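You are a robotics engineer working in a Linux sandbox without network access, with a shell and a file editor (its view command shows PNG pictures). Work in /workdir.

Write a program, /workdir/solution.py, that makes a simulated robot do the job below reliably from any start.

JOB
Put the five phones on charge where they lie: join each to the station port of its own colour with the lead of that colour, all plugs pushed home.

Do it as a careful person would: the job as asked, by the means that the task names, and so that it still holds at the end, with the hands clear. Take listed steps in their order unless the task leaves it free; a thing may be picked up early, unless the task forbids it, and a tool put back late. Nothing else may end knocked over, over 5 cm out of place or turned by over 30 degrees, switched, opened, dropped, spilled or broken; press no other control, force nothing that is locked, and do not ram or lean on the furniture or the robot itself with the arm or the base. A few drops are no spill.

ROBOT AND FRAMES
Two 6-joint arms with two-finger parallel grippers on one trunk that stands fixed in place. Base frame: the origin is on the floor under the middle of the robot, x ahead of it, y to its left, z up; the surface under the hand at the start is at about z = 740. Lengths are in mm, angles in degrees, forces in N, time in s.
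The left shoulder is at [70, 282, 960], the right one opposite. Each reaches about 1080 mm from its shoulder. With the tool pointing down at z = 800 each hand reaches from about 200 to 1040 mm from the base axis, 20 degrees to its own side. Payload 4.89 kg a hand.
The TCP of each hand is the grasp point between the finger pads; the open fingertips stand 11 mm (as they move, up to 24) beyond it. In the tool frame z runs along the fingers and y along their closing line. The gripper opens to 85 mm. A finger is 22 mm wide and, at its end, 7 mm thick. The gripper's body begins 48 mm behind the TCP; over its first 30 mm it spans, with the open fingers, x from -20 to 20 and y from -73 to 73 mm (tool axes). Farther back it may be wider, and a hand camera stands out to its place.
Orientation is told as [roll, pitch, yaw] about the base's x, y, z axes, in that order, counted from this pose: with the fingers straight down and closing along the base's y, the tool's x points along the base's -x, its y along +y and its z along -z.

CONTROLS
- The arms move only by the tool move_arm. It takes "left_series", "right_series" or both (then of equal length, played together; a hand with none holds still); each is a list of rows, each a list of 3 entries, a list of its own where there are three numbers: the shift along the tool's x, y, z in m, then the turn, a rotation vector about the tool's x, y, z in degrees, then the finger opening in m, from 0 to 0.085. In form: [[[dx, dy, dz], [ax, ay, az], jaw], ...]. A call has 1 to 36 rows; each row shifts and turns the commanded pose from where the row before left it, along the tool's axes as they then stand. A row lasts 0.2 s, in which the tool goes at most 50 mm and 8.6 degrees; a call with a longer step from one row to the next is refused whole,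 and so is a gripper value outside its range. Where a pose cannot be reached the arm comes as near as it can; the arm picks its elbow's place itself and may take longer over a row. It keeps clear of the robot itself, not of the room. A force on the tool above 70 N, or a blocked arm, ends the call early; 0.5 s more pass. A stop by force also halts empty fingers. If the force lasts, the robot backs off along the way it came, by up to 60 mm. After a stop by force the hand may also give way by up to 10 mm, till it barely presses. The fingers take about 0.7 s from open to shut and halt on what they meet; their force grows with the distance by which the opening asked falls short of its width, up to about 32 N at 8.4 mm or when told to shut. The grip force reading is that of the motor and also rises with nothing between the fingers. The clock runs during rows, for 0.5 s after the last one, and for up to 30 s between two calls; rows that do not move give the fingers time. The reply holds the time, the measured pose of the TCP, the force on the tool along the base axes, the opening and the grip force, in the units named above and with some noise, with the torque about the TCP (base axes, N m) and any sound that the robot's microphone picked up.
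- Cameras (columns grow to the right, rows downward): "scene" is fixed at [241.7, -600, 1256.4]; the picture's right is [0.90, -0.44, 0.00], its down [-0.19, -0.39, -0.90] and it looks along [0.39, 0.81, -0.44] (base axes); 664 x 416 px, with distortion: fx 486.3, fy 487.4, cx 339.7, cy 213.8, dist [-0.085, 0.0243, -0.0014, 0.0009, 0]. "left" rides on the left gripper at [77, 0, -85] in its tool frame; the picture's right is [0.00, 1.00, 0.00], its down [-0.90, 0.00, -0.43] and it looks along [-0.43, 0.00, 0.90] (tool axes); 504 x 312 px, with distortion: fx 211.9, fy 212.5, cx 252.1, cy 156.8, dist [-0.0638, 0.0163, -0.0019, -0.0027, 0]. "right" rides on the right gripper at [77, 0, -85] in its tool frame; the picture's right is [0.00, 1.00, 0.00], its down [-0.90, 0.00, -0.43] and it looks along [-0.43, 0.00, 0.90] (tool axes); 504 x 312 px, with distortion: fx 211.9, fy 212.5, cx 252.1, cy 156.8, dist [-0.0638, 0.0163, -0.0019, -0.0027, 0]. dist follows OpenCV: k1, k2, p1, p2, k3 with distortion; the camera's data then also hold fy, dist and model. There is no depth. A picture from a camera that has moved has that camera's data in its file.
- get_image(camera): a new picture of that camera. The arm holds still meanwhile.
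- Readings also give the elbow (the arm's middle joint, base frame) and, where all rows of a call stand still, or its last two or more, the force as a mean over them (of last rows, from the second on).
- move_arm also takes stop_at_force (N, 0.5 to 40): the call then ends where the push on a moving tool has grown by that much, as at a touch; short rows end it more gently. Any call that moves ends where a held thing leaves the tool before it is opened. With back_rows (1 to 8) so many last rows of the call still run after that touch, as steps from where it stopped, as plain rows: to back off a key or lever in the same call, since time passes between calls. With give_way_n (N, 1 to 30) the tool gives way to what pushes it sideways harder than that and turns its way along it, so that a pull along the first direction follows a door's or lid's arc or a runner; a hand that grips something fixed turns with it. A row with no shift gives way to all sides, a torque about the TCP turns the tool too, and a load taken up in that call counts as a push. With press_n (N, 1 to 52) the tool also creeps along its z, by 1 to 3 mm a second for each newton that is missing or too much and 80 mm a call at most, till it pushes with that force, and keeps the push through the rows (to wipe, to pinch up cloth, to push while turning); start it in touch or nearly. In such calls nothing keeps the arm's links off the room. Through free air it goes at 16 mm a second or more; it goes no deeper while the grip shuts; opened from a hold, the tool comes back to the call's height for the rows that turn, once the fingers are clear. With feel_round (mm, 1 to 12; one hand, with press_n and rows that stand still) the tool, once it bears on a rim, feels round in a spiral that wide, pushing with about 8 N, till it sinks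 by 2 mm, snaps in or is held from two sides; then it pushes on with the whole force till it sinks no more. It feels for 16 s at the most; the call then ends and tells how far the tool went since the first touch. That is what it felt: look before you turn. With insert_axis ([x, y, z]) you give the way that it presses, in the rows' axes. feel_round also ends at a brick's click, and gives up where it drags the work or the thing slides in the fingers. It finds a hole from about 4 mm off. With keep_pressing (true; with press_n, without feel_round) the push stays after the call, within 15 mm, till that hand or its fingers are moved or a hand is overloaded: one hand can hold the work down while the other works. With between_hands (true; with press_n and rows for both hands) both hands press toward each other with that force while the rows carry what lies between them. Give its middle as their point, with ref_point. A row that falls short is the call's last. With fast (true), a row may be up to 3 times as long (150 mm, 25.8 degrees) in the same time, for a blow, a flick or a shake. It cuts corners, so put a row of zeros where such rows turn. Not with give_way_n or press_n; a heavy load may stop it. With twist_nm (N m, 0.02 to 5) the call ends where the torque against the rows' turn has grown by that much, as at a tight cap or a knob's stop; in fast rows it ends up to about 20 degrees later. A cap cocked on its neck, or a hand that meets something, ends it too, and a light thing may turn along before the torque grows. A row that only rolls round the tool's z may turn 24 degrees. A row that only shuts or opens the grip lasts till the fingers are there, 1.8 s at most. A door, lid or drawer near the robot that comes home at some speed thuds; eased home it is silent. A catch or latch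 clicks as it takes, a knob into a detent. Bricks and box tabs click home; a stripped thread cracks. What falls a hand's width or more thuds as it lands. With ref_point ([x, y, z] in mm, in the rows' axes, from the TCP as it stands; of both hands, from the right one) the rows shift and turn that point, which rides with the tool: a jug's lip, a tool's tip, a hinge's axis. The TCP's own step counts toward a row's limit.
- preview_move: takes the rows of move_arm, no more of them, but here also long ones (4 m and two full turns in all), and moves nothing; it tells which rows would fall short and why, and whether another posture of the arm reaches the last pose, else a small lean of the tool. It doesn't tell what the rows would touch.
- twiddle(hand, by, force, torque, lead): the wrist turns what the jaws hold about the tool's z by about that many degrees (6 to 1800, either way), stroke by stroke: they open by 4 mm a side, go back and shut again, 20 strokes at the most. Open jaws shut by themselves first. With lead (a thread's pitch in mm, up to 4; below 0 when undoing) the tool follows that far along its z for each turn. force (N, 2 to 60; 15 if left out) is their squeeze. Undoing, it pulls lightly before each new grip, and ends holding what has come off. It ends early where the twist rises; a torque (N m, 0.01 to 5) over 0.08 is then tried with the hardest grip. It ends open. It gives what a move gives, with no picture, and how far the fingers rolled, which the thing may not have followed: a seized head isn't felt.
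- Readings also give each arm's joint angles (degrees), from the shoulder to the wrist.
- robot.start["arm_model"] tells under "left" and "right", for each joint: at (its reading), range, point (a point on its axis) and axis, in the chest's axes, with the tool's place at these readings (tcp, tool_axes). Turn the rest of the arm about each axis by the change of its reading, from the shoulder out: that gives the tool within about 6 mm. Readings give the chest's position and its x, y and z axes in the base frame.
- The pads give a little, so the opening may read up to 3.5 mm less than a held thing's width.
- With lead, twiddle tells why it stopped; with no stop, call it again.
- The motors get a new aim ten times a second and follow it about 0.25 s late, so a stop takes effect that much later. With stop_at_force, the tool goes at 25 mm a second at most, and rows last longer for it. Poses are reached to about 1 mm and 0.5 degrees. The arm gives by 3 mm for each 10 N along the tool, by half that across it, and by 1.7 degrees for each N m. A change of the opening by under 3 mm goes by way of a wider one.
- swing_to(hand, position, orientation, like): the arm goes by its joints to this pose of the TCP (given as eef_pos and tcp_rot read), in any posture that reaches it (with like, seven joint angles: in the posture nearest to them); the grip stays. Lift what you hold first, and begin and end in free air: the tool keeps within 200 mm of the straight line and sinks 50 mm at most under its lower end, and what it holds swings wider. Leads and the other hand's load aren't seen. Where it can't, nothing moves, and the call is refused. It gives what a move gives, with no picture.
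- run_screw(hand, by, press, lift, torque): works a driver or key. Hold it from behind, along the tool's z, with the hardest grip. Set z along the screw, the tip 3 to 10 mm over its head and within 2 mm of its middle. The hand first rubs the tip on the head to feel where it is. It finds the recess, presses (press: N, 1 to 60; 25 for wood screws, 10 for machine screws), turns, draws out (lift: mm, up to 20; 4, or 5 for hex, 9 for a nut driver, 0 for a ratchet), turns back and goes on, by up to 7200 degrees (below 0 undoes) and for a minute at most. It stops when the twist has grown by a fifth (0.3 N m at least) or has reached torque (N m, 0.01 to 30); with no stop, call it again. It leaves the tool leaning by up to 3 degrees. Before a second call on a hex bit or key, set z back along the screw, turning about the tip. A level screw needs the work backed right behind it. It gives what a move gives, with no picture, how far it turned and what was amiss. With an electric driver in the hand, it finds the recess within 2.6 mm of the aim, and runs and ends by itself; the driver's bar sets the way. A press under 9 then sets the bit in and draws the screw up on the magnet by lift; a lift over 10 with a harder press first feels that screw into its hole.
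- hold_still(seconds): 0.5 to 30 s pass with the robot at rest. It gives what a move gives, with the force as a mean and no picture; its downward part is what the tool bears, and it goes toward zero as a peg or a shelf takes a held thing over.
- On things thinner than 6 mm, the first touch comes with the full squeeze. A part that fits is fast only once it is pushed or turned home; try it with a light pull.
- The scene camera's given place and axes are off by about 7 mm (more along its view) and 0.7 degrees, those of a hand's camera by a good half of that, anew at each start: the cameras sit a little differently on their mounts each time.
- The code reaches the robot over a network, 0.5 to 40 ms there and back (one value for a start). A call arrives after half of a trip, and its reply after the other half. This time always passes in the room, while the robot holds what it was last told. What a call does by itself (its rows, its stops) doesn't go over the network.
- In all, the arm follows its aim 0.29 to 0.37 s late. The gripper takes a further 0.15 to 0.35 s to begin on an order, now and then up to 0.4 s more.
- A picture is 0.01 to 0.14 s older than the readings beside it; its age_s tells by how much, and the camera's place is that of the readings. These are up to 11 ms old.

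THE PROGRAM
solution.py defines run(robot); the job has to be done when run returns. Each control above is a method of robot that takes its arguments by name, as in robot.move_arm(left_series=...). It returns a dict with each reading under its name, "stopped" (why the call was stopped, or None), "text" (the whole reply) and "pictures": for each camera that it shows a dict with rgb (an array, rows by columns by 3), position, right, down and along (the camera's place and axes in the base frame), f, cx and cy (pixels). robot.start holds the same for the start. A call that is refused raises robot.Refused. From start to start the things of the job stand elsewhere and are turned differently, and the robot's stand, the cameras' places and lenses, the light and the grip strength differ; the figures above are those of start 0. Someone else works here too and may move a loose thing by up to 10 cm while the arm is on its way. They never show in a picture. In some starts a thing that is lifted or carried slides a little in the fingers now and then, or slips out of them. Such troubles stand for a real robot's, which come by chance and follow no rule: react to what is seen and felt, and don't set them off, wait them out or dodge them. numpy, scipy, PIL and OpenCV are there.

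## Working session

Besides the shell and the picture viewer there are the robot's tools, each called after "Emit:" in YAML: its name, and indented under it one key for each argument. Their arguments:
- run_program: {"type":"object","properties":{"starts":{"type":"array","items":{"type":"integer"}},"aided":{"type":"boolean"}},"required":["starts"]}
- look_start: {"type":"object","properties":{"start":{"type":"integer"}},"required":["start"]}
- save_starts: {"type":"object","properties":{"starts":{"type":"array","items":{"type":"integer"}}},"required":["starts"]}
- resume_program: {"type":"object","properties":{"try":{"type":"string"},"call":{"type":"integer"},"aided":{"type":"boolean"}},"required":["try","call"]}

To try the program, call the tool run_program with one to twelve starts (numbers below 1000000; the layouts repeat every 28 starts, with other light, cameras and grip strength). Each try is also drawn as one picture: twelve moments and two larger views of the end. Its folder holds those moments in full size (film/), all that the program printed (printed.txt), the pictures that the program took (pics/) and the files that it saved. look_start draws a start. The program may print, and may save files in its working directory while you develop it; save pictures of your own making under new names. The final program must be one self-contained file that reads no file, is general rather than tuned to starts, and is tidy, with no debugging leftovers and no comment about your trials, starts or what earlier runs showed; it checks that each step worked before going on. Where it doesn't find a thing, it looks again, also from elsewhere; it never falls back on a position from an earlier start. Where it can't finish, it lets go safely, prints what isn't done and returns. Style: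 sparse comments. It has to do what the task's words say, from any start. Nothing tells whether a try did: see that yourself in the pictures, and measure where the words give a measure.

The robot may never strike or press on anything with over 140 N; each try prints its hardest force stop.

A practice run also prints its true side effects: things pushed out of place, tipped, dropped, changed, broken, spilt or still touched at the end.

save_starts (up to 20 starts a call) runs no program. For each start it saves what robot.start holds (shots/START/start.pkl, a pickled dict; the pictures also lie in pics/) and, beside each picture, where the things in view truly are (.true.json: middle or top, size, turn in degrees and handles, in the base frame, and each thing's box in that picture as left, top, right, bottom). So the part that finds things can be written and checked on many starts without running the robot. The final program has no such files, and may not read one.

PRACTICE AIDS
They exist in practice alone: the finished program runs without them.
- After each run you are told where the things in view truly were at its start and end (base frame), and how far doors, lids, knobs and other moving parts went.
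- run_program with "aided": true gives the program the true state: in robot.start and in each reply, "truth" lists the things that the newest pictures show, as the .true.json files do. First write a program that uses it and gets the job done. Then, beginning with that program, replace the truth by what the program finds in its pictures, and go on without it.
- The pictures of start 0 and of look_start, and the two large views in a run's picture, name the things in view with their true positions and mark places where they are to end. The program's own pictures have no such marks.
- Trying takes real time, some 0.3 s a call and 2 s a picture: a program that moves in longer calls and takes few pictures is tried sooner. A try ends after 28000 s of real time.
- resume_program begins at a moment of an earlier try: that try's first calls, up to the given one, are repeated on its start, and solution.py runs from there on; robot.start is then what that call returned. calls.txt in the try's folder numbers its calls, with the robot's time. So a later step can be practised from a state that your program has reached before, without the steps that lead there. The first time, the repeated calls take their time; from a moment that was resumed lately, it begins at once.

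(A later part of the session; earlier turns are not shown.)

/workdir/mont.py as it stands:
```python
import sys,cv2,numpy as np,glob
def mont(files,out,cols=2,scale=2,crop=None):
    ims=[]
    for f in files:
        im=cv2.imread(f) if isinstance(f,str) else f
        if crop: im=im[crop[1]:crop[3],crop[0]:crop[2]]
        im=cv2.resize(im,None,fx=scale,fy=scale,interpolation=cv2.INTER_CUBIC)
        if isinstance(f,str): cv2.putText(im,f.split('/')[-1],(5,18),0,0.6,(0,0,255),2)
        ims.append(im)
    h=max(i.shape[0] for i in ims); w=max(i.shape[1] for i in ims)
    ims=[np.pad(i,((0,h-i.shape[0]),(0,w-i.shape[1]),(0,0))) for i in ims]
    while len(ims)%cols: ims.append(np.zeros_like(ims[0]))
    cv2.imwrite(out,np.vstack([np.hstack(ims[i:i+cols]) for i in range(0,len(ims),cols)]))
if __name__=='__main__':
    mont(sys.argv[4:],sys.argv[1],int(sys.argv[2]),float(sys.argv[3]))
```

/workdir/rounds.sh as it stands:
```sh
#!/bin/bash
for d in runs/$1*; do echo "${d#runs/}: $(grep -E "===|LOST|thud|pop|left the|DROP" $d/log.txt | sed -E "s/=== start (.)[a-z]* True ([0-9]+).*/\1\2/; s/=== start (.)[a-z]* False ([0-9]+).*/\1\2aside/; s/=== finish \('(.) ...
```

Emit:
run_program:
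  starts: [24,25,26,1,3,9]
  aided: true

```text
start 24: the program crashed; ended at 373 s after 206 calls; force stops 0; side effects: none; picture: runs/014_start24/film.png
truly, at the start (base frame, mm): red charging lead middle [562.0, 421.0, 742.0]; small red plug middle [652.0, 449.0, 744.0], turned -89.0 degrees; wide red plug middle [652.0, 395.0, 744.0], turned -89.0 degrees; green charging lead middle [578.0, 296.0, 742.0]; small green plug middle [671.0, 312.0, 744.0], turned -97.0 degrees; wide green plug middle [664.0, 259.0, 744.0], turned -97.0 degrees; yellow charging lead middle [624.0, 124.0, 742.0]; small yellow plug middle [705.0, 171.0, 744.0], turned -76.0 degrees; wide yellow plug middle [718.0, 119.0, 744.0], turned -76.0 degrees; orange charging lead middle [637.0, -9.0, 742.0]; small orange plug middle [704.0, 56.0, 744.0], turned -62.0 degrees; wide orange plug middle [729.0, 8.0, 744.0], turned -62.0 degrees; blue charging lead middle [553.0, -56.0, 743.0]; small blue plug middle [646.0, -29.0, 745.0], turned -90.0 degrees; wide blue plug middle [640.0, -86.0, 744.0], turned -90.0 degrees; orange cased phone middle [837.0, -42.0, 809.0], turned -90.0 degrees
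truly, at the end (base frame, mm): red charging lead middle [619.0, 291.0, 748.0]; small red plug middle [548.0, 413.0, 744.0], turned 26.0 degrees; wide red plug middle [757.0, 268.0, 772.0], turned -90.0 degrees; green charging lead middle [604.0, 151.0, 748.0]; small green plug middle [483.0, 241.0, 744.0], turned 50.0 degrees; wide green plug middle [757.0, 144.0, 772.0], turned -90.0 degrees; yellow charging lead middle [604.0, 396.0, 751.0]; small yellow plug middle [485.0, 485.0, 744.0], turned 48.0 degrees; wide yellow plug middle [757.0, 392.0, 773.0], turned -90.0 degrees; orange charging lead middle [303.0, 192.0, 741.0]; small orange plug middle [384.0, 256.0, 746.0], turned -72.0 degrees; wide orange plug middle [398.0, 142.0, 744.0], turned -100.0 degrees; blue charging lead middle [609.0, -93.0, 748.0]; small blue plug middle [504.0, 10.0, 744.0], turned 39.0 degrees; wide blue plug middle [757.0, -104.0, 772.0], turned -90.0 degrees; purple phone body middle [663.0, -329.0, 754.0], turned -92.0 degrees
Traceback (most recent call last):
  File "solution.py", line 1407, in run
    _run(robot)
    ~~~~^^^^^^^
  File "solution.py", line 1386, in run
    job.plug_all()
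    ~~~~~~~~~~~~^^
  File "solution.py", line 1367, in plug_all
    if norm(self.last_seen[hold.key] - station.slots[hold.key]) < 50:
                                       ~~~~~~~~~~~~~^^^^^^^^^^
KeyError: ('orange', 'cable')

start 25: the program ran to its end; ended at 760 s after 415 calls; force stops 0; side effects: none; picture: runs/014_start25/film.png
truly, at the start (base frame, mm): red charging lead middle [683.0, 360.0, 742.0]; small red plug middle [758.0, 417.0, 744.0], turned -69.0 degrees; wide red plug middle [777.0, 366.0, 744.0], turned -69.0 degrees; green charging lead middle [690.0, 197.0, 742.0]; small green plug middle [756.0, 264.0, 744.0], turned -61.0 degrees; wide green plug middle [782.0, 216.0, 744.0], turned -61.0 degrees; yellow charging lead middle [748.0, 75.0, 742.0]; small yellow plug middle [801.0, 154.0, 744.0], turned -50.0 degrees; wide yellow plug middle [835.0, 112.0, 744.0], turned -50.0 degrees; orange charging lead middle [699.0, 23.0, 743.0]; small orange plug middle [793.0, 20.0, 745.0], turned -108.0 degrees; wide orange plug middle [776.0, -31.0, 744.0], turned -108.0 degrees; blue charging lead middle [743.0, -130.0, 742.0]; small blue plug middle [836.0, -145.0, 744.0], turned -115.0 degrees; wide blue plug middle [812.0, -194.0, 744.0], turned -115.0 degrees; red cased phone middle [938.0, 404.0, 809.0], turned -90.0 degrees
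truly, at the end (base frame, mm): red charging lead middle [776.0, 310.0, 773.0]; small red plug middle [849.0, 404.0, 809.0], turned -90.0 degrees; wide red plug middle [857.0, 218.0, 772.0], turned -90.0 degrees; green charging lead middle [767.0, 125.0, 768.0]; small green plug middle [848.0, 156.0, 809.0], turned -90.0 degrees; wide green plug middle [857.0, 94.0, 772.0], turned -90.0 degrees; yellow charging lead middle [777.0, 307.0, 768.0]; small yellow plug middle [848.0, 280.0, 809.0], turned -90.0 degrees; wide yellow plug middle [857.0, 342.0, 772.0], turned -90.0 degrees; orange charging lead middle [777.0, -61.0, 768.0]; small orange plug middle [848.0, -91.0, 808.0], turned -90.0 degrees; wide orange plug middle [857.0, -30.0, 772.0], turned -90.0 degrees; blue charging lead middle [776.0, -61.0, 772.0]; small blue plug middle [848.0, 33.0, 809.0], turned -90.0 degrees; wide blue plug middle [857.0, -154.0, 772.0], turned -90.0 degrees; purple phone body middle [763.0, -379.0, 754.0], turned -92.0 degrees
All five phones are on charge.

start 26: the program crashed; ended at 294 s after 156 calls; force stops 0; side effects: none; picture: runs/014_start26/film.png
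truly, at the start (base frame, mm): red charging lead middle [597.0, 329.0, 742.0]; small red plug middle [690.0, 347.0, 744.0], turned -96.0 degrees; wide red plug middle [683.0, 293.0, 744.0], turned -96.0 degrees; green charging lead middle [651.0, 149.0, 742.0]; small green plug middle [724.0, 209.0, 744.0], turned -67.0 degrees; wide green plug middle [745.0, 159.0, 744.0], turned -67.0 degrees; yellow charging lead middle [621.0, 54.0, 742.0]; small yellow plug middle [706.0, 96.0, 744.0], turned -80.0 degrees; wide yellow plug middle [712.0, 43.0, 744.0], turned -81.0 degrees; orange charging lead middle [618.0, -33.0, 743.0]; small orange plug middle [706.0, -26.0, 744.0], turned -105.0 degrees; wide orange plug middle [702.0, -87.0, 744.0], turned -111.0 degrees; blue charging lead middle [666.0, -132.0, 742.0]; small blue plug middle [759.0, -141.0, 744.0], turned -111.0 degrees; wide blue plug middle [739.0, -191.0, 744.0], turned -111.0 degrees; yellow cased phone middle [888.0, 230.0, 809.0], turned -90.0 degrees
truly, at the end (base frame, mm): red charging lead middle [476.0, 178.0, 743.0]; small red plug middle [414.0, 45.0, 744.0], turned 146.0 degrees; wide red plug middle [437.0, 323.0, 746.0], turned 15.0 degrees; green charging lead middle [598.0, 42.0, 743.0]; small green plug middle [605.0, 134.0, 744.0], turned -169.0 degrees; wide green plug middle [575.0, 127.0, 746.0], turned 172.0 degrees; yellow charging lead middle [657.0, 306.0, 749.0]; small yellow plug middle [551.0, 410.0, 744.0], turned 41.0 degrees; wide yellow plug middle [807.0, 292.0, 772.0], turned -90.0 degrees; orange charging lead middle [654.0, -75.0, 748.0]; small orange plug middle [531.0, 12.0, 744.0], turned 52.0 degrees; wide orange plug middle [807.0, -80.0, 771.0],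 turned -90.0 degrees; blue charging lead middle [659.0, -193.0, 748.0]; small blue plug middle [554.0, -89.0, 744.0], turned 40.0 degrees; wide blue plug middle [807.0, -204.0, 772.0], turned -90.0 degrees; purple phone body middle [713.0, -429.0, 754.0], turned -92.0 degrees
Traceback (most recent call last):
  File "solution.py", line 1407, in run
    _run(robot)
    ~~~~^^^^^^^
  File "solution.py", line 1386, in run
    job.plug_all()
    ~~~~~~~~~~~~^^
  File "solution.py", line 1367, in plug_all
    if norm(self.last_seen[hold.key] - station.slots[hold.key]) < 50:
                                       ~~~~~~~~~~~~~^^^^^^^^^^
KeyError: ('green', 'cable')

start 1: the program ran to its end; ended at 828 s after 438 calls; force stops 0; side effects: none; picture: runs/014_start1/film.png
truly, at the start (base frame, mm): red charging lead middle [672.0, 344.0, 742.0]; small red plug middle [762.0, 371.0, 744.0], turned -90.0 degrees; wide red plug middle [762.0, 317.0, 744.0], turned -90.0 degrees; green charging lead middle [687.0, 217.0, 742.0]; small green plug middle [775.0, 252.0, 744.0], turned -84.0 degrees; wide green plug middle [779.0, 198.0, 744.0], turned -84.0 degrees; yellow charging lead middle [654.0, 126.0, 742.0]; small yellow plug middle [748.0, 132.0, 744.0], turned -103.0 degrees; wide yellow plug middle [735.0, 79.0, 744.0], turned -103.0 degrees; orange charging lead middle [679.0, 6.0, 742.0]; small orange plug middle [770.0, -16.0, 744.0], turned -120.0 degrees; wide orange plug middle [743.0, -62.0, 744.0], turned -120.0 degrees; blue charging lead middle [711.0, -143.0, 742.0]; small blue plug middle [802.0, -168.0, 744.0], turned -122.0 degrees; wide blue plug middle [772.0, -214.0, 744.0], turned -122.0 degrees; orange cased phone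 middle [887.0, -142.0, 809.0], turned -90.0 degrees
truly, at the end (base frame, mm): red charging lead middle [724.0, 261.0, 777.0]; small red plug middle [798.0, 354.0, 809.0], turned -90.0 degrees; wide red plug middle [807.0, 168.0, 772.0], turned -90.0 degrees; green charging lead middle [717.0, 76.0, 768.0]; small green plug middle [798.0, 106.0, 809.0], turned -90.0 degrees; wide green plug middle [807.0, 44.0, 772.0], turned -90.0 degrees; yellow charging lead middle [734.0, 268.0, 775.0]; small yellow plug middle [798.0, 230.0, 809.0], turned 90.0 degrees; wide yellow plug middle [807.0, 292.0, 771.0], turned 89.0 degrees; orange charging lead middle [726.0, -109.0, 768.0]; small orange plug middle [798.0, -142.0, 808.0], turned -90.0 degrees; wide orange plug middle [807.0, -80.0, 772.0], turned -90.0 degrees; blue charging lead middle [726.0, -111.0, 772.0]; small blue plug middle [798.0, -18.0, 809.0], turned -90.0 degrees; wide blue plug middle [807.0, -204.0, 772.0], turned -90.0 degrees; purple phone body middle [713.0, -429.0, 754.0], turned -92.0 degrees
All five phones are on charge.

start 3: the program crashed; ended at 299 s after 163 calls; force stops 0; side effects: none; picture: runs/014_start3/film.png
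truly, at the start (base frame, mm): red charging lead middle [686.0, 284.0, 742.0]; small red plug middle [753.0, 355.0, 744.0], turned -59.0 degrees; wide red plug middle [772.0, 306.0, 744.0], turned -59.0 degrees; green charging lead middle [675.0, 178.0, 742.0]; small green plug middle [757.0, 203.0, 744.0], turned -91.0 degrees; wide green plug middle [770.0, 172.0, 744.0], turned -83.0 degrees; yellow charging lead middle [692.0, 75.0, 742.0]; small yellow plug middle [786.0, 86.0, 744.0], turned -100.0 degrees; wide yellow plug middle [776.0, 33.0, 744.0], turned -100.0 degrees; orange charging lead middle [637.0, -55.0, 742.0]; small orange plug middle [723.0, -16.0, 744.0], turned -82.0 degrees; wide orange plug middle [730.0, -69.0, 744.0], turned -82.0 degrees; blue charging lead middle [674.0, -183.0, 742.0]; small blue plug middle [760.0, -147.0, 744.0], turned -84.0 degrees; wide blue plug middle [766.0, -201.0, 744.0], turned -84.0 degrees; red cased phone middle [888.0, 354.0, 809.0], turned -90.0 degrees
truly, at the end (base frame, mm): red charging lead middle [659.0, 184.0, 748.0]; small red plug middle [557.0, 292.0, 744.0], turned 37.0 degrees; wide red plug middle [807.0, 168.0, 771.0], turned -90.0 degrees; green charging lead middle [654.0, 49.0, 748.0]; small green plug middle [532.0, 138.0, 744.0], turned 50.0 degrees; wide green plug middle [807.0, 44.0, 772.0], turned -90.0 degrees; yellow charging lead middle [657.0, 308.0, 748.0]; small yellow plug middle [553.0, 414.0, 744.0], turned 40.0 degrees; wide yellow plug middle [807.0, 292.0, 771.0], turned -90.0 degrees; orange charging lead middle [658.0, -72.0, 748.0]; small orange plug middle [552.0, 29.0, 744.0], turned 39.0 degrees; wide orange plug middle [807.0, -80.0, 772.0], turned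 -90.0 degrees; blue charging lead middle [676.0, -183.0, 742.0]; small blue plug middle [766.0, -152.0, 744.0], turned -86.0 degrees; wide blue plug middle [766.0, -201.0, 744.0], turned -84.0 degrees; orange cased phone middle [887.0, -142.0, 809.0], turned -90.0 degrees
Traceback (most recent call last):
  File "solution.py", line 1407, in run
    _run(robot)
    ~~~~^^^^^^^
  File "solution.py", line 1386, in run
    job.plug_all()
    ~~~~~~~~~~~~^^
  File "solution.py", line 1367, in plug_all
    if norm(self.last_seen[hold.key] - station.slots[hold.key]) < 50:
                                       ~~~~~~~~~~~~~^^^^^^^^^^
KeyError: ('blue', 'cable')

start 9: the program ran to its end; ended at 1301 s after 710 calls; force stops 0; side effects: none; picture: runs/014_start9/film.png
truly, at the start (base frame, mm): red charging lead middle [617.0, 326.0, 742.0]; small red plug middle [712.0, 327.0, 744.0], turned -106.0 degrees; wide red plug middle [696.0, 275.0, 744.0], turned -106.0 degrees; green charging lead middle [575.0, 163.0, 742.0]; small green plug middle [660.0, 206.0, 744.0], turned -78.0 degrees; wide green plug middle [667.0, 152.0, 744.0], turned -79.0 degrees; yellow charging lead middle [654.0, 146.0, 744.0]; small yellow plug middle [739.0, 181.0, 744.0], turned -84.0 degrees; wide yellow plug middle [747.0, 129.0, 745.0], turned -85.0 degrees; orange charging lead middle [648.0, 96.0, 744.0]; small orange plug middle [740.0, 75.0, 744.0], turned -119.0 degrees; wide orange plug middle [713.0, 29.0, 744.0], turned -119.0 degrees; blue charging lead middle [619.0, -35.0, 742.0]; small blue plug middle [709.0, -62.0, 744.0], turned -123.0 degrees; wide blue plug middle [679.0, -107.0, 744.0], turned -123.0 degrees; red cased phone middle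 [838.0, 354.0, 809.0], turned -90.0 degrees
truly, at the end (base frame, mm): red charging lead middle [603.0, 176.0, 749.0]; small red plug middle [476.0, 264.0, 745.0], turned 49.0 degrees; wide red plug middle [757.0, 168.0, 772.0], turned -90.0 degrees; green charging lead middle [667.0, 76.0, 768.0]; small green plug middle [748.0, 106.0, 809.0], turned -90.0 degrees; wide green plug middle [757.0, 44.0, 772.0], turned -90.0 degrees; yellow charging lead middle [676.0, 261.0, 769.0]; small yellow plug middle [748.0, 230.0, 809.0], turned -90.0 degrees; wide yellow plug middle [757.0, 292.0, 772.0], turned -90.0 degrees; orange charging lead middle [546.0, 238.0, 743.0]; small orange plug middle [618.0, 213.0, 744.0], turned -126.0 degrees; wide orange plug middle [638.0, 229.0, 746.0], turned -90.0 degrees; blue charging lead middle [678.0, -111.0, 768.0]; small blue plug middle [748.0, -18.0, 809.0], turned -90.0 degrees; wide blue plug middle [757.0, -204.0, 772.0], turned -90.0 degrees; purple phone body middle [663.0, -429.0, 754.0], turned -92.0 degrees
Not plugged in: small red plug, wide orange plug, small orange plug
```

```bash
cd /workdir; ./rounds.sh 014; for s in 24 26 3 25 1; do echo "--- $s"; grep -n -A22 "cable {" runs/014_start$s/log.txt | grep -E "cable|grasp|gripped|w[0-9]" | cut -c1-190 | tail -14; done
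```

```text
014_start1: b0 o0 y0aside g0 [DROP] [LOST] g1 r2 y0 [DROP] [thud] [LOST] y1 y2 y3 r3 y4 Ys3 [pop] y4 Ys0 Rs0 Gs0 Os0 Bs0 
014_start24: b0 g0aside r0 y0 [DROP] [thud] [LOST] y1 g0 o2 [DROP] [thud] [LOST] 
014_start25: o0 g0aside r0 y0 g0 [DROP] [thud] [LOST] g1 b2 b3 [DROP] [thud] [LOST] b4 Ys0 Rs3 [pop] r4 Rs0 Gs0 Os0 Bs0 
014_start26: b0 o0aside r0aside y0 o0 g2 [DROP] [thud] [LOST] 
014_start3: o0 g0aside r0 y0 g0 b2 [DROP] [LOST] 
014_start9: b0 r0aside y0 [DROP] [thud] [LOST] g0 o2 y1aside o3 o4 o5 o6 y1 [DROP] [thud] [LOST] y2aside o7 r0 o8 y3 o9 o10 o11 o12 o13 Ys3 [pop] y4 Ys0 Rs0 Rs1 Rs2 Rs3 [pop] r4 Rs0 Rs1 Rs2 Rs3 [pop] r4 Gs0 Bs0 
--- 24
305-  l 5 rows  -> [743.8  46.1 846.5] [-0.1, 10.9, 0.1] F[ 0.1 -0.6  0.1] w85.1 t347.8  
307:    cable {'cable': <orange cable [683.6  44.7 742. ] h30.0 p0.0 r0.0 m0.000>} 4.99299509312802
308-grasp <orange cable [683.6  44.7 742. ] h30.0 p0.0 r0.0 m0.000> (0, 2, 4.5, False, False) 0.0
309-  l 9 rows  -> [686.1  44.6 802. ] [0.1, -0.4, 29.8] F[0.4 0.1 0.5] w60.0 t353.5  
310-  l 7 rows  -> [686.1  43.9 783.9] [0.0, -0.4, 29.8] F[ 0.2  -0.22 -0.21] w13.5 t355.6  
311-  l 4 rows {'stop_at_force': 4} -> [684.6  43.5 764.6] [0.0, -0.4, 29.8] F[-0.1  0.3  1.2] w13.5 t357.1  
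312-  l 3 rows  -> [684.5  43.4 764.6] [0.0, -0.4, 29.8] F[ 0.05 -0.05 -0.02] w6.3 t358.8  
313-gripped 6.3 short -0.2
314-  l 15 rows  -> [ 659.5    6.5 1105.9] [0.0, -0.4, 29.8] F[ 0.6 -1.1  0. ] w6.3 t362.5  
315-  l 16 rows  -> [ 387.2  174.4 1106.3] [-0.1, -0.3, 89.9] F[-0.1 -0.3 -0.3] w6.3 t366.5  
317-  l 13 rows  -> [388.6 323.1 903.3] [0.0, -0.3, 89.9] F[ 0.3  0.2 -0.4] w0.0 t369.8  heard: thud
318-LOST ('orange', 'cable')
319-  l 2 rows  -> [388.6 323.1 903.3] [0.0, -0.3, 89.9] F[ 0.04 -0.03 -0.11] w30.3 t371.5  
320-  l 2 rows  -> [388.2 323.1 932.5] [0.0, -0.3, 89.9] F[-0.5  0.3 -0.2] w30.3 t372.6  
--- 26
225:    cable {'cable': <green cable [718.  148.6 742. ] h20.0 p0.0 r0.0 m0.000>} 5.408326913196215
226-grasp <green cable [718.  148.6 742. ] h20.0 p0.0 r0.0 m0.000> (0, 2, 4.5, False, False) 0.0
227-  l 8 rows  -> [716.9 149.8 801.3] [0.2, -0.2, 20.0] F[-0.7  0.2  0.4] w60.8 t279.3  
228-  l 7 rows  -> [717.9 149.5 785. ] [0.2, -0.2, 20.0] F[0.01 0.13 0.07] w13.0 t281.4  
229-  l 4 rows {'stop_at_force': 4} -> [718.3 149.3 764.5] [0.1, -0.2, 20.0] F[0.8 0.8 1.5] w13.0 t282.9  
230-  l 3 rows  -> [718.3 149.3 764.5] [0.1, -0.2, 20.0] F[-0.01  0.01  0.62] w5.8 t284.8  
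231-gripped 5.8 short -0.3
232-  l 15 rows  -> [ 709.6  162.1 1108.1] [0.1, -0.1, 20.0] F[ 0.4  0.1 -0.3] w5.8 t288.5  
234-  l 11 rows  -> [ 479.9  140.  1106.9] [0.0, -0.2, 78.3] F[0.  0.1 0.5] w0.1 t291.5  heard: thud
235-LOST ('green', 'cable')
236-  l 2 rows  -> [ 480.   139.9 1106.9] [0.0, -0.2, 78.3] F[-0.12  0.09  0.06] w30.2 t293.0  
237-  l 2 rows  -> [ 480.8  139.4 1135.6] [0.0, -0.2, 78.3] F[ 0.7 -0.2 -0.1] w30.2 t294.1  
--- 3
236:    cable {'cable': <blue cable [ 736.3 -148.8  742. ] h10.0 p0.0 r0.0 m0.000>} 5.135172830587211
237-  r 5 rows  -> [ 796.2 -149.   846.4] [0.2, 10.8, 0.1] F[-0.2 -0.5  0.4] w85.2 t283.4  
239:    cable {'cable': <blue cable [ 737.8 -149.9  742. ] h10.0 p0.0 r0.0 m0.000>} 4.883646178830215
240-grasp <blue cable [ 737.8 -149.9  742. ] h10.0 p0.0 r0.0 m0.000> (0, 2, 4.5, False, False) 0.0
241-  r 6 rows  -> [ 739.3 -149.5  801.5] [0.0, -0.2, 10.1] F[ 0.5 -0.5  0.1] w59.7 t288.8  
242-  r 7 rows  -> [ 739.3 -150.5  784.1] [0.0, -0.3, 10.1] F[ 0.12 -0.04  0.07] w12.7 t291.5  
243-  r 4 rows {'stop_at_force': 4} -> [ 737.3 -149.9  764.2] [0.0, -0.3, 10.1] F[-0.7  0.1  1.9] w13.4 t292.9  
244-  r 3 rows  -> [ 737.3 -149.9  764.1] [0.0, -0.2, 10.1] F[ 0.1  -0.21  0.15] w5.6 t294.6  
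245-gripped 5.6 short -0.7
247-  r 7 rows  -> [ 724.5 -172.7  919.5] [0.1, -0.5, 10.1] F[-0.8  0.  -0.1] w0.1 t296.7  
248-LOST ('blue', 'cable')
249-  r 2 rows  -> [ 724.7 -172.7  918.7] [0.1, -0.5, 10.1] F[-0.17 -0.07 -0.05] w30.1 t298.1  
250-  r 2 rows  -> [ 725.4 -173.1  949.1] [0.1, -0.5, 10.1] F[-0.8  0.   0.1] w30.1 t299.2  
--- 25
308-  r 7 rows  -> [ 786.8 -181.7  784.4] [-0.2, 0.0, -29.8] F[ 0.04 -0.02  0.08] w13.2 t340.6  
309-  r 4 rows {'stop_at_force': 4} -> [ 786.5 -182.5  764.4] [-0.2, 0.1, -29.8] F[0.1 0.3 0.3] w13.2 t342.1  
310-  r 3 rows  -> [ 786.6 -182.3  764.2] [-0.1, 0.0, -29.8] F[0.57 0.94 1.75] w5.5 t343.7  
311-gripped 5.5 short -0.6
312-  r 15 rows  -> [ 761.3 -198.6 1105.6] [-0.2, 0.1, -29.8] F[ 0.  -0.2 -0.4] w5.5 t347.4  
313-  r 26 rows  -> [ 487.8 -227.3 1106.3] [0.0, 0.0, 90.1] F[ 0.9  0.2 -0.8] w5.5 t353.3  
314-  r 17 rows  -> [486.1 -31.1 836.7] [0.0, 0.0, 90.1] F[-0.4 -0.7  0.2] w5.5 t357.4  
315-  r 5 rows  -> [485.9  24.2 777.7] [0.0, 0.0, 90.1] F[ 0.1  0.4 -0.9] w5.5 t359.1  
316-  r 3 rows {'stop_at_force': 3} -> [486.   24.3 765.2] [0.0, 0.0, 90.1] F[0.7 0.1 1. ] w5.5 t360.3  
317-  r 2 rows  -> [486.   24.3 765.2] [0.0, 0.0, 90.1] F[-0.1   0.12 -0.1 ] w13.8 t361.8  
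318-  r 3 rows  -> [485.7  24.1 809.3] [0.0, 0.0, 90.1] F[ 0.3 -1.   0.3] w13.8 t363.1  
321-  r 17 rows  -> [ 575.2 -275.6  845.8] [0.0, 11.2, 0.0] F[-0.3 -0.4 -0.3] w84.8 t367.1  
324-  r 9 rows  -> [ 820.3 -115.1  900.5] [0.0, 11.3, 0.0] F[-0.1  0.  -0.1] w84.8 t370.3  
326-  r 5 rows  -> [ 647.2 -113.9  900.7] [0.0, 11.2, 0.0] F[-0.1 -0.2 -0.3] w84.8 t372.0  
--- 1
299-  l 4 rows {'stop_at_force': 4} -> [454.1 374.7 764.2] [-0.1, 0.0, 119.9] F[-0.1  0.9 -0.2] w13.1 t368.7 stopped in row 4 (left hand): the force on the tool changed by as much as w 
300-  l 1 rows  -> [454.2 374.7 765.3] [-0.1, 0.0, 119.9] F[ 0.7 -0.4  0.5] w13.1 t369.6  
301-  l 3 rows  -> [454.3 374.7 765.3] [-0.1, 0.0, 119.9] F[ 0.03 -0.25 -0.04] w2.4 t371.4  
302-gripped 2.4 short 0.5
303-  l 15 rows  -> [ 459.7  444.4 1108.7] [-0.1, 0.0, 119.8] F[-0.1  0.3 -1. ] w2.4 t375.1  
304-  l 14 rows  -> [ 437.3  193.9 1109.2] [0.0, 0.1, 89.8] F[ 0.5  0.2 -0.6] w2.4 t378.7  
305-  l 17 rows  -> [434.6 390.3 839.1] [0.0, 0.1, 89.8] F[ 0.7 -0.2 -0.3] w2.4 t382.8  
306-  l 5 rows  -> [436.2 444.4 777.9] [0.0, 0.1, 89.8] F[-0.5 -0.4 -1. ] w2.4 t384.5  
307-  l 3 rows {'stop_at_force': 3} -> [435.8 443.9 765.7] [0.0, 0.1, 89.8] F[0.6 0.5 1.1] w2.4 t385.9  
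308-  l 2 rows  -> [435.8 443.9 765.2] [0.0, 0.1, 89.8] F[0.04 0.11 0.25] w14.5 t387.4  
309-  l 3 rows  -> [435.4 444.1 810.1] [0.0, 0.1, 89.8] F[-0.8 -0.8 -0.3] w14.5 t388.7  
312-  l 17 rows  -> [523.5 144.1 847. ] [-0.1, 11.2, 0.0] F[ 0.4  0.3 -0.8] w85.1 t392.9  
315-  l 9 rows  -> [769.3 331.9 900.1] [-0.1, 11.3, 0.1] F[ 0.3 -0.4 -0.5] w85.1 t396.4  
317-  l 5 rows  -> [599.9 330.2 902.7] [-0.1, 10.9, 0.0] F[-0.6 -0.5  0. ] w85.1 t398.2  
```

View /workdir/runs/014_start9/film.png

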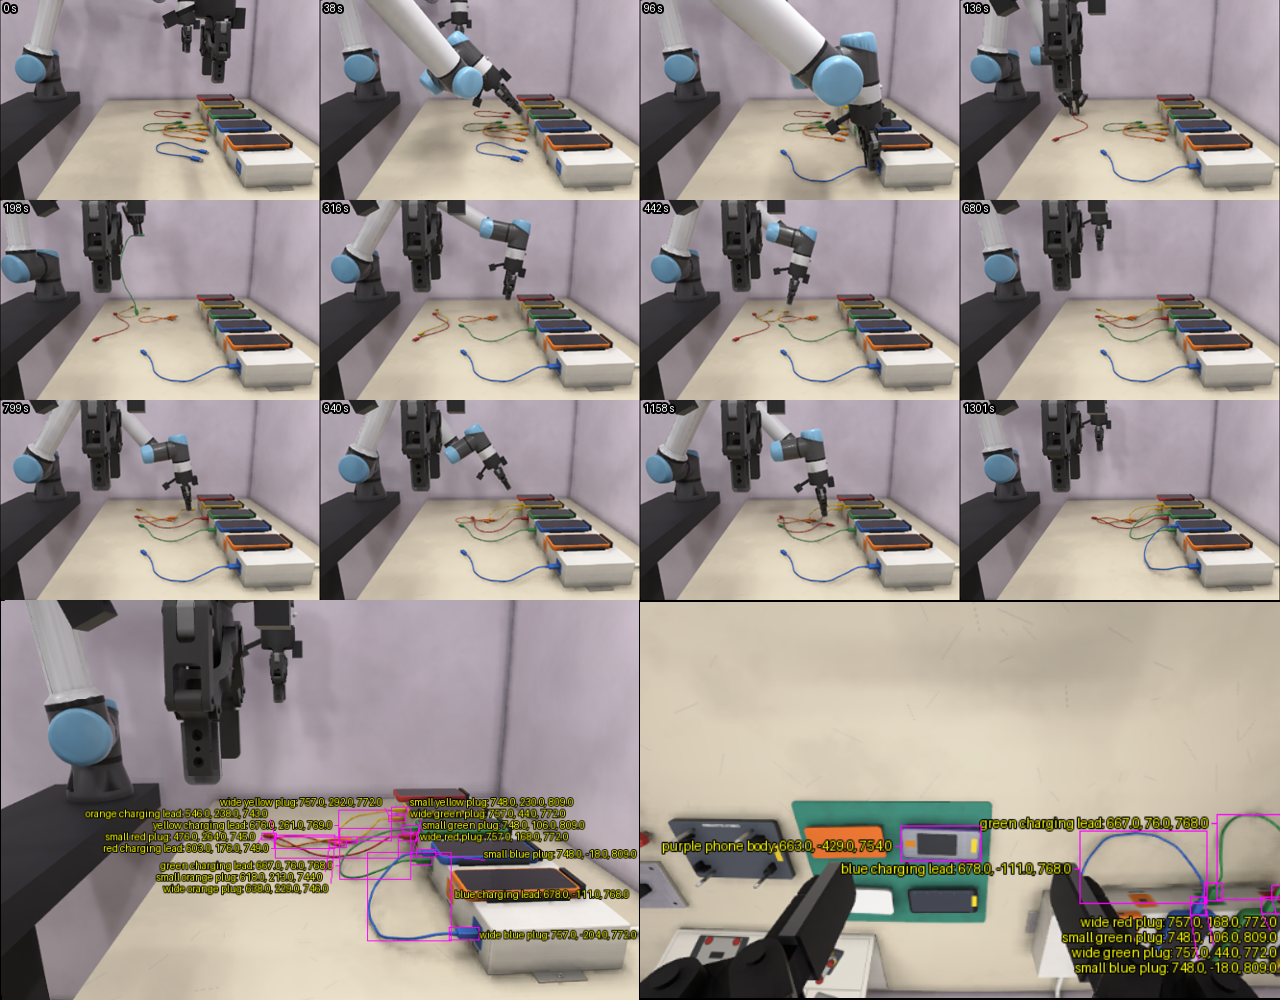

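```bash
cd /workdir; grep -E "===|grasp|gripped|close|cable|LOST|blockers|shot|spot" runs/014_start9/log.txt | awk '/=== start orange/{p=1} p' | grep -vE "spot" | cut -c1-150 | awk '/shot/{printf "%s ", $2; next} {print}' | head -120
```

```text
=== start orange True 2 t 218
46     cable {'cable': <orange cable [593.5 238.9 742. ] h20.0 p0.0 r0.0 m0.000>} 8.35703296631033
grasp <orange cable [593.5 238.9 742. ] h20.0 p0.0 r0.0 m0.000> (0, 2, 4.5, False, False) 0.0
gripped 2.0 short -0.6
47 blockers {'yellow': {'orange'}, 'red': {'yellow', 'orange'}, 'orange': set()} harm {} cost 0
=== start yellow False 1 t 237
48 grasp <yellow wide [525.4 400.4 744.2] h55.4 p0.0 r0.0 m0.012> (10, 8.0, 4.5, False, True) 0.0
49 close <yellow wide [525.4 400.4 747.2] h54.2 p-17.4 r1.8 m0.013> over -1.7
gripped 16.5 short -0.5
50 51 blockers {'yellow': {'orange'}, 'red': {'orange'}, 'orange': set()} harm {} cost 0
=== start orange True 3 t 273
52 53 54 55 56 57 58 59 60 61 blockers {'yellow': {'orange'}, 'red': {'orange'}, 'orange': set()} harm {} cost 0
=== start orange True 4 t 314
62 63 64 65 66 67 68 69 70 71 blockers {'yellow': {'orange'}, 'red': {'orange'}, 'orange': set()} harm {} cost 0
=== start orange True 5 t 352
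72     cable {'cable': <orange cable [593.  238.9 742. ] h20.0 p0.0 r0.0 m0.000>} 8.538149682454675
grasp <orange cable [593.  238.9 742. ] h20.0 p0.0 r0.0 m0.000> (0, 2, 4.5, False, False) 0.0
gripped 1.6 short -0.3
73 blockers {'yellow': {'orange'}, 'red': {'orange'}, 'orange': set()} harm {} cost 0
=== start orange True 6 t 371
74 75 76 77 78 79 80 81 82 83 blockers {'yellow': {'orange'}, 'red': {'orange'}, 'orange': set()} harm {} cost 0
=== start yellow True 1 t 408
84 grasp <yellow wide [384.7 383.6 744.2] h97.1 p0.0 r0.0 m0.008> (10, 8.0, 4.5, False, True) 0.0
85 close <yellow wide [384.7 383.5 746.6] h96.6 p-12.0 r-0.1 m0.012> over -0.2
gripped 16.4 short 0.4
86 LOST ('yellow', 'wide')
87 88 blockers {'yellow': {'orange'}, 'red': {'yellow', 'orange'}, 'orange': set()} harm {('yellow', 'orange'): 0, ('orange', 'yellow'): 0} cost 0
=== start yellow False 2 t 442
89     cable {'cable': <yellow cable [508.5 320.4 742. ] h60.0 p0.0 r0.0 m0.000>} 4.837354648979167
grasp <yellow cable [508.5 320.4 742. ] h60.0 p0.0 r0.0 m0.000> (0, 2, 4.5, False, False) 0.0
gripped 5.3 short -0.5
90 blockers {'yellow': {'orange'}, 'red': {'orange'}, 'orange': set()} harm {} cost 0
=== start orange True 7 t 479
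91 92 93 94 95 96 97 98 99 100 blockers {'yellow': {'orange'}, 'red': {'orange'}, 'orange': set()} harm {} cost 0
=== start red True 0 t 518
101 grasp <red wide [382.2 319.1 744.2] h110.2 p0.0 r0.0 m0.009> (10, 11.0, 2.5, False, True) 1.5
102 close <red wide [382.3 319.  745.2] h110.1 p-6.5 r-0.6 m0.010> over -0.2
gripped 16.4 short -0.3
103 104 105 blockers {'yellow': {'orange'}, 'orange': set()} harm {} cost 0
=== start orange True 8 t 564
106     cable {'cable': <orange cable [593.  238.4 742. ] h20.0 p0.0 r0.0 m0.000>} 8.538149682454563
grasp <orange cable [593.  238.4 742. ] h20.0 p0.0 r0.0 m0.000> (0, 2, 4.5, False, False) 0.0
gripped 1.9 short -0.2
107 blockers {'yellow': {'orange'}, 'orange': set()} harm {} cost 0
=== start yellow True 3 t 582
108 109 grasp <yellow wide [409.8 256.9 744.2] h115.9 p0.0 r0.0 m0.007> (10, 8.0, 4.5, False, True) 0.0
110 close <yellow wide [409.8 257.1 749.3] h115.6 p-20.9 r-0.3 m0.018> over -0.7
gripped 16.1 short 0.0
111 112 113 blockers {'orange': set()} harm {} cost 0
=== start orange True 9 t 633
114 115 116 117 118 119 120 121 122 123 blockers {'orange': set()} harm {} cost 0
=== start orange True 10 t 673
124 125 126 127 128 129 130 131 132 133 blockers {'orange': set()} harm {} cost 0
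=== start orange True 11 t 713
134     cable {'cable': <orange cable [593.5 238.9 742. ] h20.0 p0.0 r0.0 m0.000>} 8.736131867136486
grasp <orange cable [593.5 238.9 742. ] h20.0 p0.0 r0.0 m0.000> (0, 2, 4.5, False, False) 0.0
gripped 1.9 short -0.4
135 blockers {'orange': set()} harm {} cost 0
=== start orange True 12 t 734
136 137 138 139 140 141 142 143 144 145 blockers {'orange': set()} harm {} cost 0
=== start orange True 13 t 777
146 grasp <orange wide [640.  249.1 744.2] h12.5 p0.0 r0.0 m0.054> (42, 26.0, 2.5, False, False) 39.25
147 close <orange wide [640.2 249.3 747.7] h11.9 p18.8 r-1.1 m0.141> over 0.1
=== finish ('yellow', 'small') 3 t 787
gripped 16.3 short 0.1
148 149 150 151 blockers {'yellow': set()} harm {} cost 0
=== start yellow True 4 t 830
152 grasp <yellow wide [711.5 294.1 744.2] h17.5 p0.0 r0.0 m0.012> (10, 8.0, 4.5, False, True) 0.0
153 close <yellow wide [711.5 294.  747.7] h16.6 p-15.5 r-2.0 m0.015> over -0.6
gripped 16.1 short 0.6
154 155 === finish ('yellow', 'small') 0 t 868
156 157 grasp <yellow small [489.9 383.7 744.2] h138.6 p0.0 r0.0 m0.011> (4, 3.5, 4.5, False, True) 0.0
158 close <yellow small [489.6 383.6 743.6] h138.4 p1.2 r-2.5 m0.016> over -0.9
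gripped 13.1 short -0.7
159 160 === finish ('red', 'small') 0 t 903
161 162 grasp <red small [479.4 274.4 744.2] h138.3 p0.0 r0.0 m0.013> (0, -8, 4.5, False, False) 0.0
163 close <red small [479.4 274.3 744.3] h138.6 p-2.8 r-0.8 m0.012> over -0.4
gripped 12.4 short -0.3
=== finish ('red', 'small') 1 t 929
164 165 grasp <red small [553.8 254.3 744.2] h101.7 p0.0 r0.0 m0.013> (42, 2, 4.5, False, False) 19.0
=== finish ('red', 'small') 2 t 935
166 167 grasp <red small [554.  254.2 744.2] h101.8 p0.0 r0.0 m0.012> (42, 2, 4.5, False, False) 17.75
168 close <red small [553.8 254.3 747. ] h102.3 p2.0 r2.4 m0.030> over 2.3
gripped 12.4 short 0.0
=== finish ('red', 'small') 3 t 965
gripped 16.3 short -0.3
169 170 171 172 blockers {'red': set()} harm {} cost 0
=== start red True 4 t 1010
173 grasp <red wide [700.7 165.9 744.2] h17.0 p0.0 r0.0 m0.009> (10, 8.0, 4.5, False, True) 0.0
174 close <red wide [700.7 165.9 747.6] h16.3 p-15.6 r-1.5 m0.009> over -0.7
gripped 16.5 short -0.3
175 176 === finish ('red', 'small') 0 t 1049
177 178 grasp <red small [472.7 263.5 744.2] h140.3 p0.0 r0.0 m0.017> (30, 2, 4.5, False, False) 0.0
179 close <red small [472.5 263.4 743.9] h140.5 p-1.8 r-1.2 m0.023> over -0.6
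gripped 13.1 short -0.6
=== finish ('red', 'small') 1 t 1075
180 181 grasp <red small [556.  253.8 744.2] h100.3 p0.0 r0.0 m0.012> (42, 22.0, 2.5, False, False) 9.5
182 close <red small [556.  253.9 747.6] h100.3 p0.1 r-6.3 m0.027> over 2.9
gripped 2.1 short -0.8
=== finish ('red', 'small') 2 t 1102
183 184 grasp <red small [557.2 251.9 744.2] h101.1 p0.0 r0.0 m0.015> (30, 22.0, 2.5, False, False) 6.75
185 close <red small [557.2 252.  747.9] h100.9 p-1.8 r-6.5 m0.017> over 3.0
gripped 2.5 short -0.7
=== finish ('red', 'small') 3 t 1129
gripped 16.4 short 0.4
186 187 188 189 blockers {'red': set()} harm {} cost 0
=== start red True 4 t 1174
190 grasp <red wide [699.5 167.  744.2] h15.6 p0.0 r0.0 m0.009> (10, 8.0, 4.5, False, True) 0.0
191 close <red wide [699.5 167.  747.5] h14.9 p-15.1 r-1.0 m0.011> over -0.5
gripped 16.2 short 0.2
192 193 === finish ('green', 'small') 0 t 1211
194 195 grasp <green small [509.3 169.6 744.2] h125.0 p0.0 r0.0 m0.013> (4, 3.5, 4.5, False, True) 0.0
196 close <green small [509.2 169.4 744.8] h124.7 p-3.6 r-3.8 m0.014> over -0.3
gripped 12.3 short -0.6
197 198 === finish ('blue', 'small') 0 t 1246
199 200 201 grasp <blue small [528.  -58.5 744.2] h118.9 p0.0 r0.0 m0.011> (4, 3.5, 4.5, False, True) 0.0
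202 close <blue small [528.  -58.5 744.6] h119.0 p-0.1 r-0.4 m0.011> over 0.4
gripped 12.5 short -0.2
203 204 205 206 207 208 
```

```bash
cd /workdir; cat shots.py off.py
```

```text
import pickle,sys,cv2,numpy as np
from mont import mont
import glob
def shots(run):
    S=pickle.load(open(f'runs/{run}/shots.pkl','rb'))['shots']
    for s in S:
        if s['picture']['rgb'].ndim<3: s['picture']['rgb']=cv2.imdecode(s['picture']['rgb'],1)
    return S
def sm(run,idx,out='v/a.png',cols=3,scale=1.3,crop=None):
    S=shots(run); ims=[]
    for i in idx:
        im=np.ascontiguousarray(S[i]['picture']['rgb'][...,::-1])
        if crop: im=im[crop[1]:crop[3],crop[0]:crop[2]]
        im=cv2.resize(im,None,fx=scale,fy=scale,interpolation=cv2.INTER_CUBIC); cv2.putText(im,str(i),(5,18),0,0.6,(0,0,255),2); ims.append(im)
    mont(ims,out,cols,1)
if __name__=='__main__':
    a=sys.argv; crop=eval(a[5]) if len(a)>5 else None
    sm(a[1],eval(a[2]),'v/a.png',int(a[3]),float(a[4]),crop)
from solution import *
import re,glob,pickle,os
def shots(run):
    S=pickle.load(open(f'runs/{run}/shots.pkl','rb'))['shots']
    for s in S:
        if s['picture']['rgb'].ndim<3: s['picture']['rgb']=cv2.imdecode(s['picture']['rgb'],1)
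    return S
def logfile(run):
    return f'runs/{run}/log.txt' if os.path.exists(f'runs/{run}/log.txt') else f'runs/{run}/printed.txt'
def view_of(s):
    c=Camera(); c.white=s['white']; c.mount=s['mount']; return View(s['picture'],c)
def station_of(run):
    slots={}
    for l in open(logfile(run)):
        m=re.match(r"\s+slot \('(\w+)', '(\w+)'\) \[(.*)\] (\d+)",l)
        if m and int(m[4])>=2: slots.setdefault((m[1],m[2]),[]).append((np.array(m[3].split(),float),int(m[4])**2))
    return Station({k:np.average([p for p,_ in v],0,[w for _,w in v]) for k,v in slots.items()})
def closes(run):
    """(overhead idx, close idx, plug) for each grasp"""
    out=[];last=None;pend=None
    for l in open(logfile(run)):
        m=re.match(r"\s+shot (\d+)",l)
        if m:
            if pend: out.append((last,int(m[1]),pend)); pend=None
            last=int(m[1])
        if l.startswith('==='): pend=None
        m=re.match(r"grasp <(\w+) (\w+) \[(.*)\] h(\S+)",l)
        if m: pend=lying(m[1],m[2],np.array(m[3].split(),float),float(m[4]))
    return out
def overlay(view,plugs,size=260,half=30):
    c=view.project(plugs[0].middle); r=half*view.picture['f']/norm(plugs[0].middle-view.origin); s=size/2/r
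    M=np.array([[s,0,size/2-s*c[0]],[0,s,size/2-s*c[1]]])
    im=cv2.warpAffine(np.ascontiguousarray(view.picture['rgb'][...,::-1]),M,(size,size),flags=cv2.INTER_CUBIC)
    for p,col in zip(plugs,((255,255,255),(255,255,0))):
        for part in (p.shape.body,p.shape.collar,p.shape.metal):
            uv=view.project(p.points(part))*s+M[:,2]
            cv2.polylines(im,[cv2.convexHull((uv*16).astype(np.int32))],True,col,1,cv2.LINE_AA,4)
    return im
```

```bash
cd /workdir; python3 shots.py 014_start9 "[46,52,146,147,165,168]" 2 1.8; grep -n -A14 "=== start orange True 3" runs/014_start9/log.txt | cut -c1-170
```

```text
242:=== start orange True 3 t 273
243-  l 8 rows  -> [695.6 252.3 846.1] [0.1, 11.1, 0.3] F[0.4 0.2 0.7] w85.2 t275.2  
244-  shot 52 left 
245-    spot <orange small [632.4 247.  744.2] h-151.2 p0.0 r0.0 m0.092> [0.349, 0.14, 0.453, 0.092]
246-  l 9 rows  -> [ 502.   401.3 1029.1] [-0.2, 0.0, -0.1] F[-0.2  0.7 -0.8] w85.2 t278.9  
247-  r 11 rows  -> [718.6 -39.8 900. ] [-0.5, 11.0, 0.1] F[-0.1 -0.3 -0.2] w84.7 t281.8  
248-  shot 53 right 
249-    spot None []
250-  r 5 rows  -> [549.3 -40.7 899.2] [-0.4, 10.9, 0.1] F[-1.4 -0.2  0.7] w84.7 t284.5  
251-  shot 54 right 
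252-    spot <orange small [632.1 247.4 744.2] h-19.3 p0.0 r0.0 m0.096> [0.155, 0.269, 0.096, 0.142]
253-  r 6 rows  -> [ 739.3 -156.9  921.2] [0.1, 10.8, 0.2] F[ 0.9 -0.1 -0.1] w84.7 t287.7  
254-  shot 55 right 
255-  r 6 rows  -> [737.7  64.6 919.6] [0.0, 10.8, 0.2] F[-0.3  0.5 -0.4] w84.7 t289.8  
256-  shot 56 right 
```

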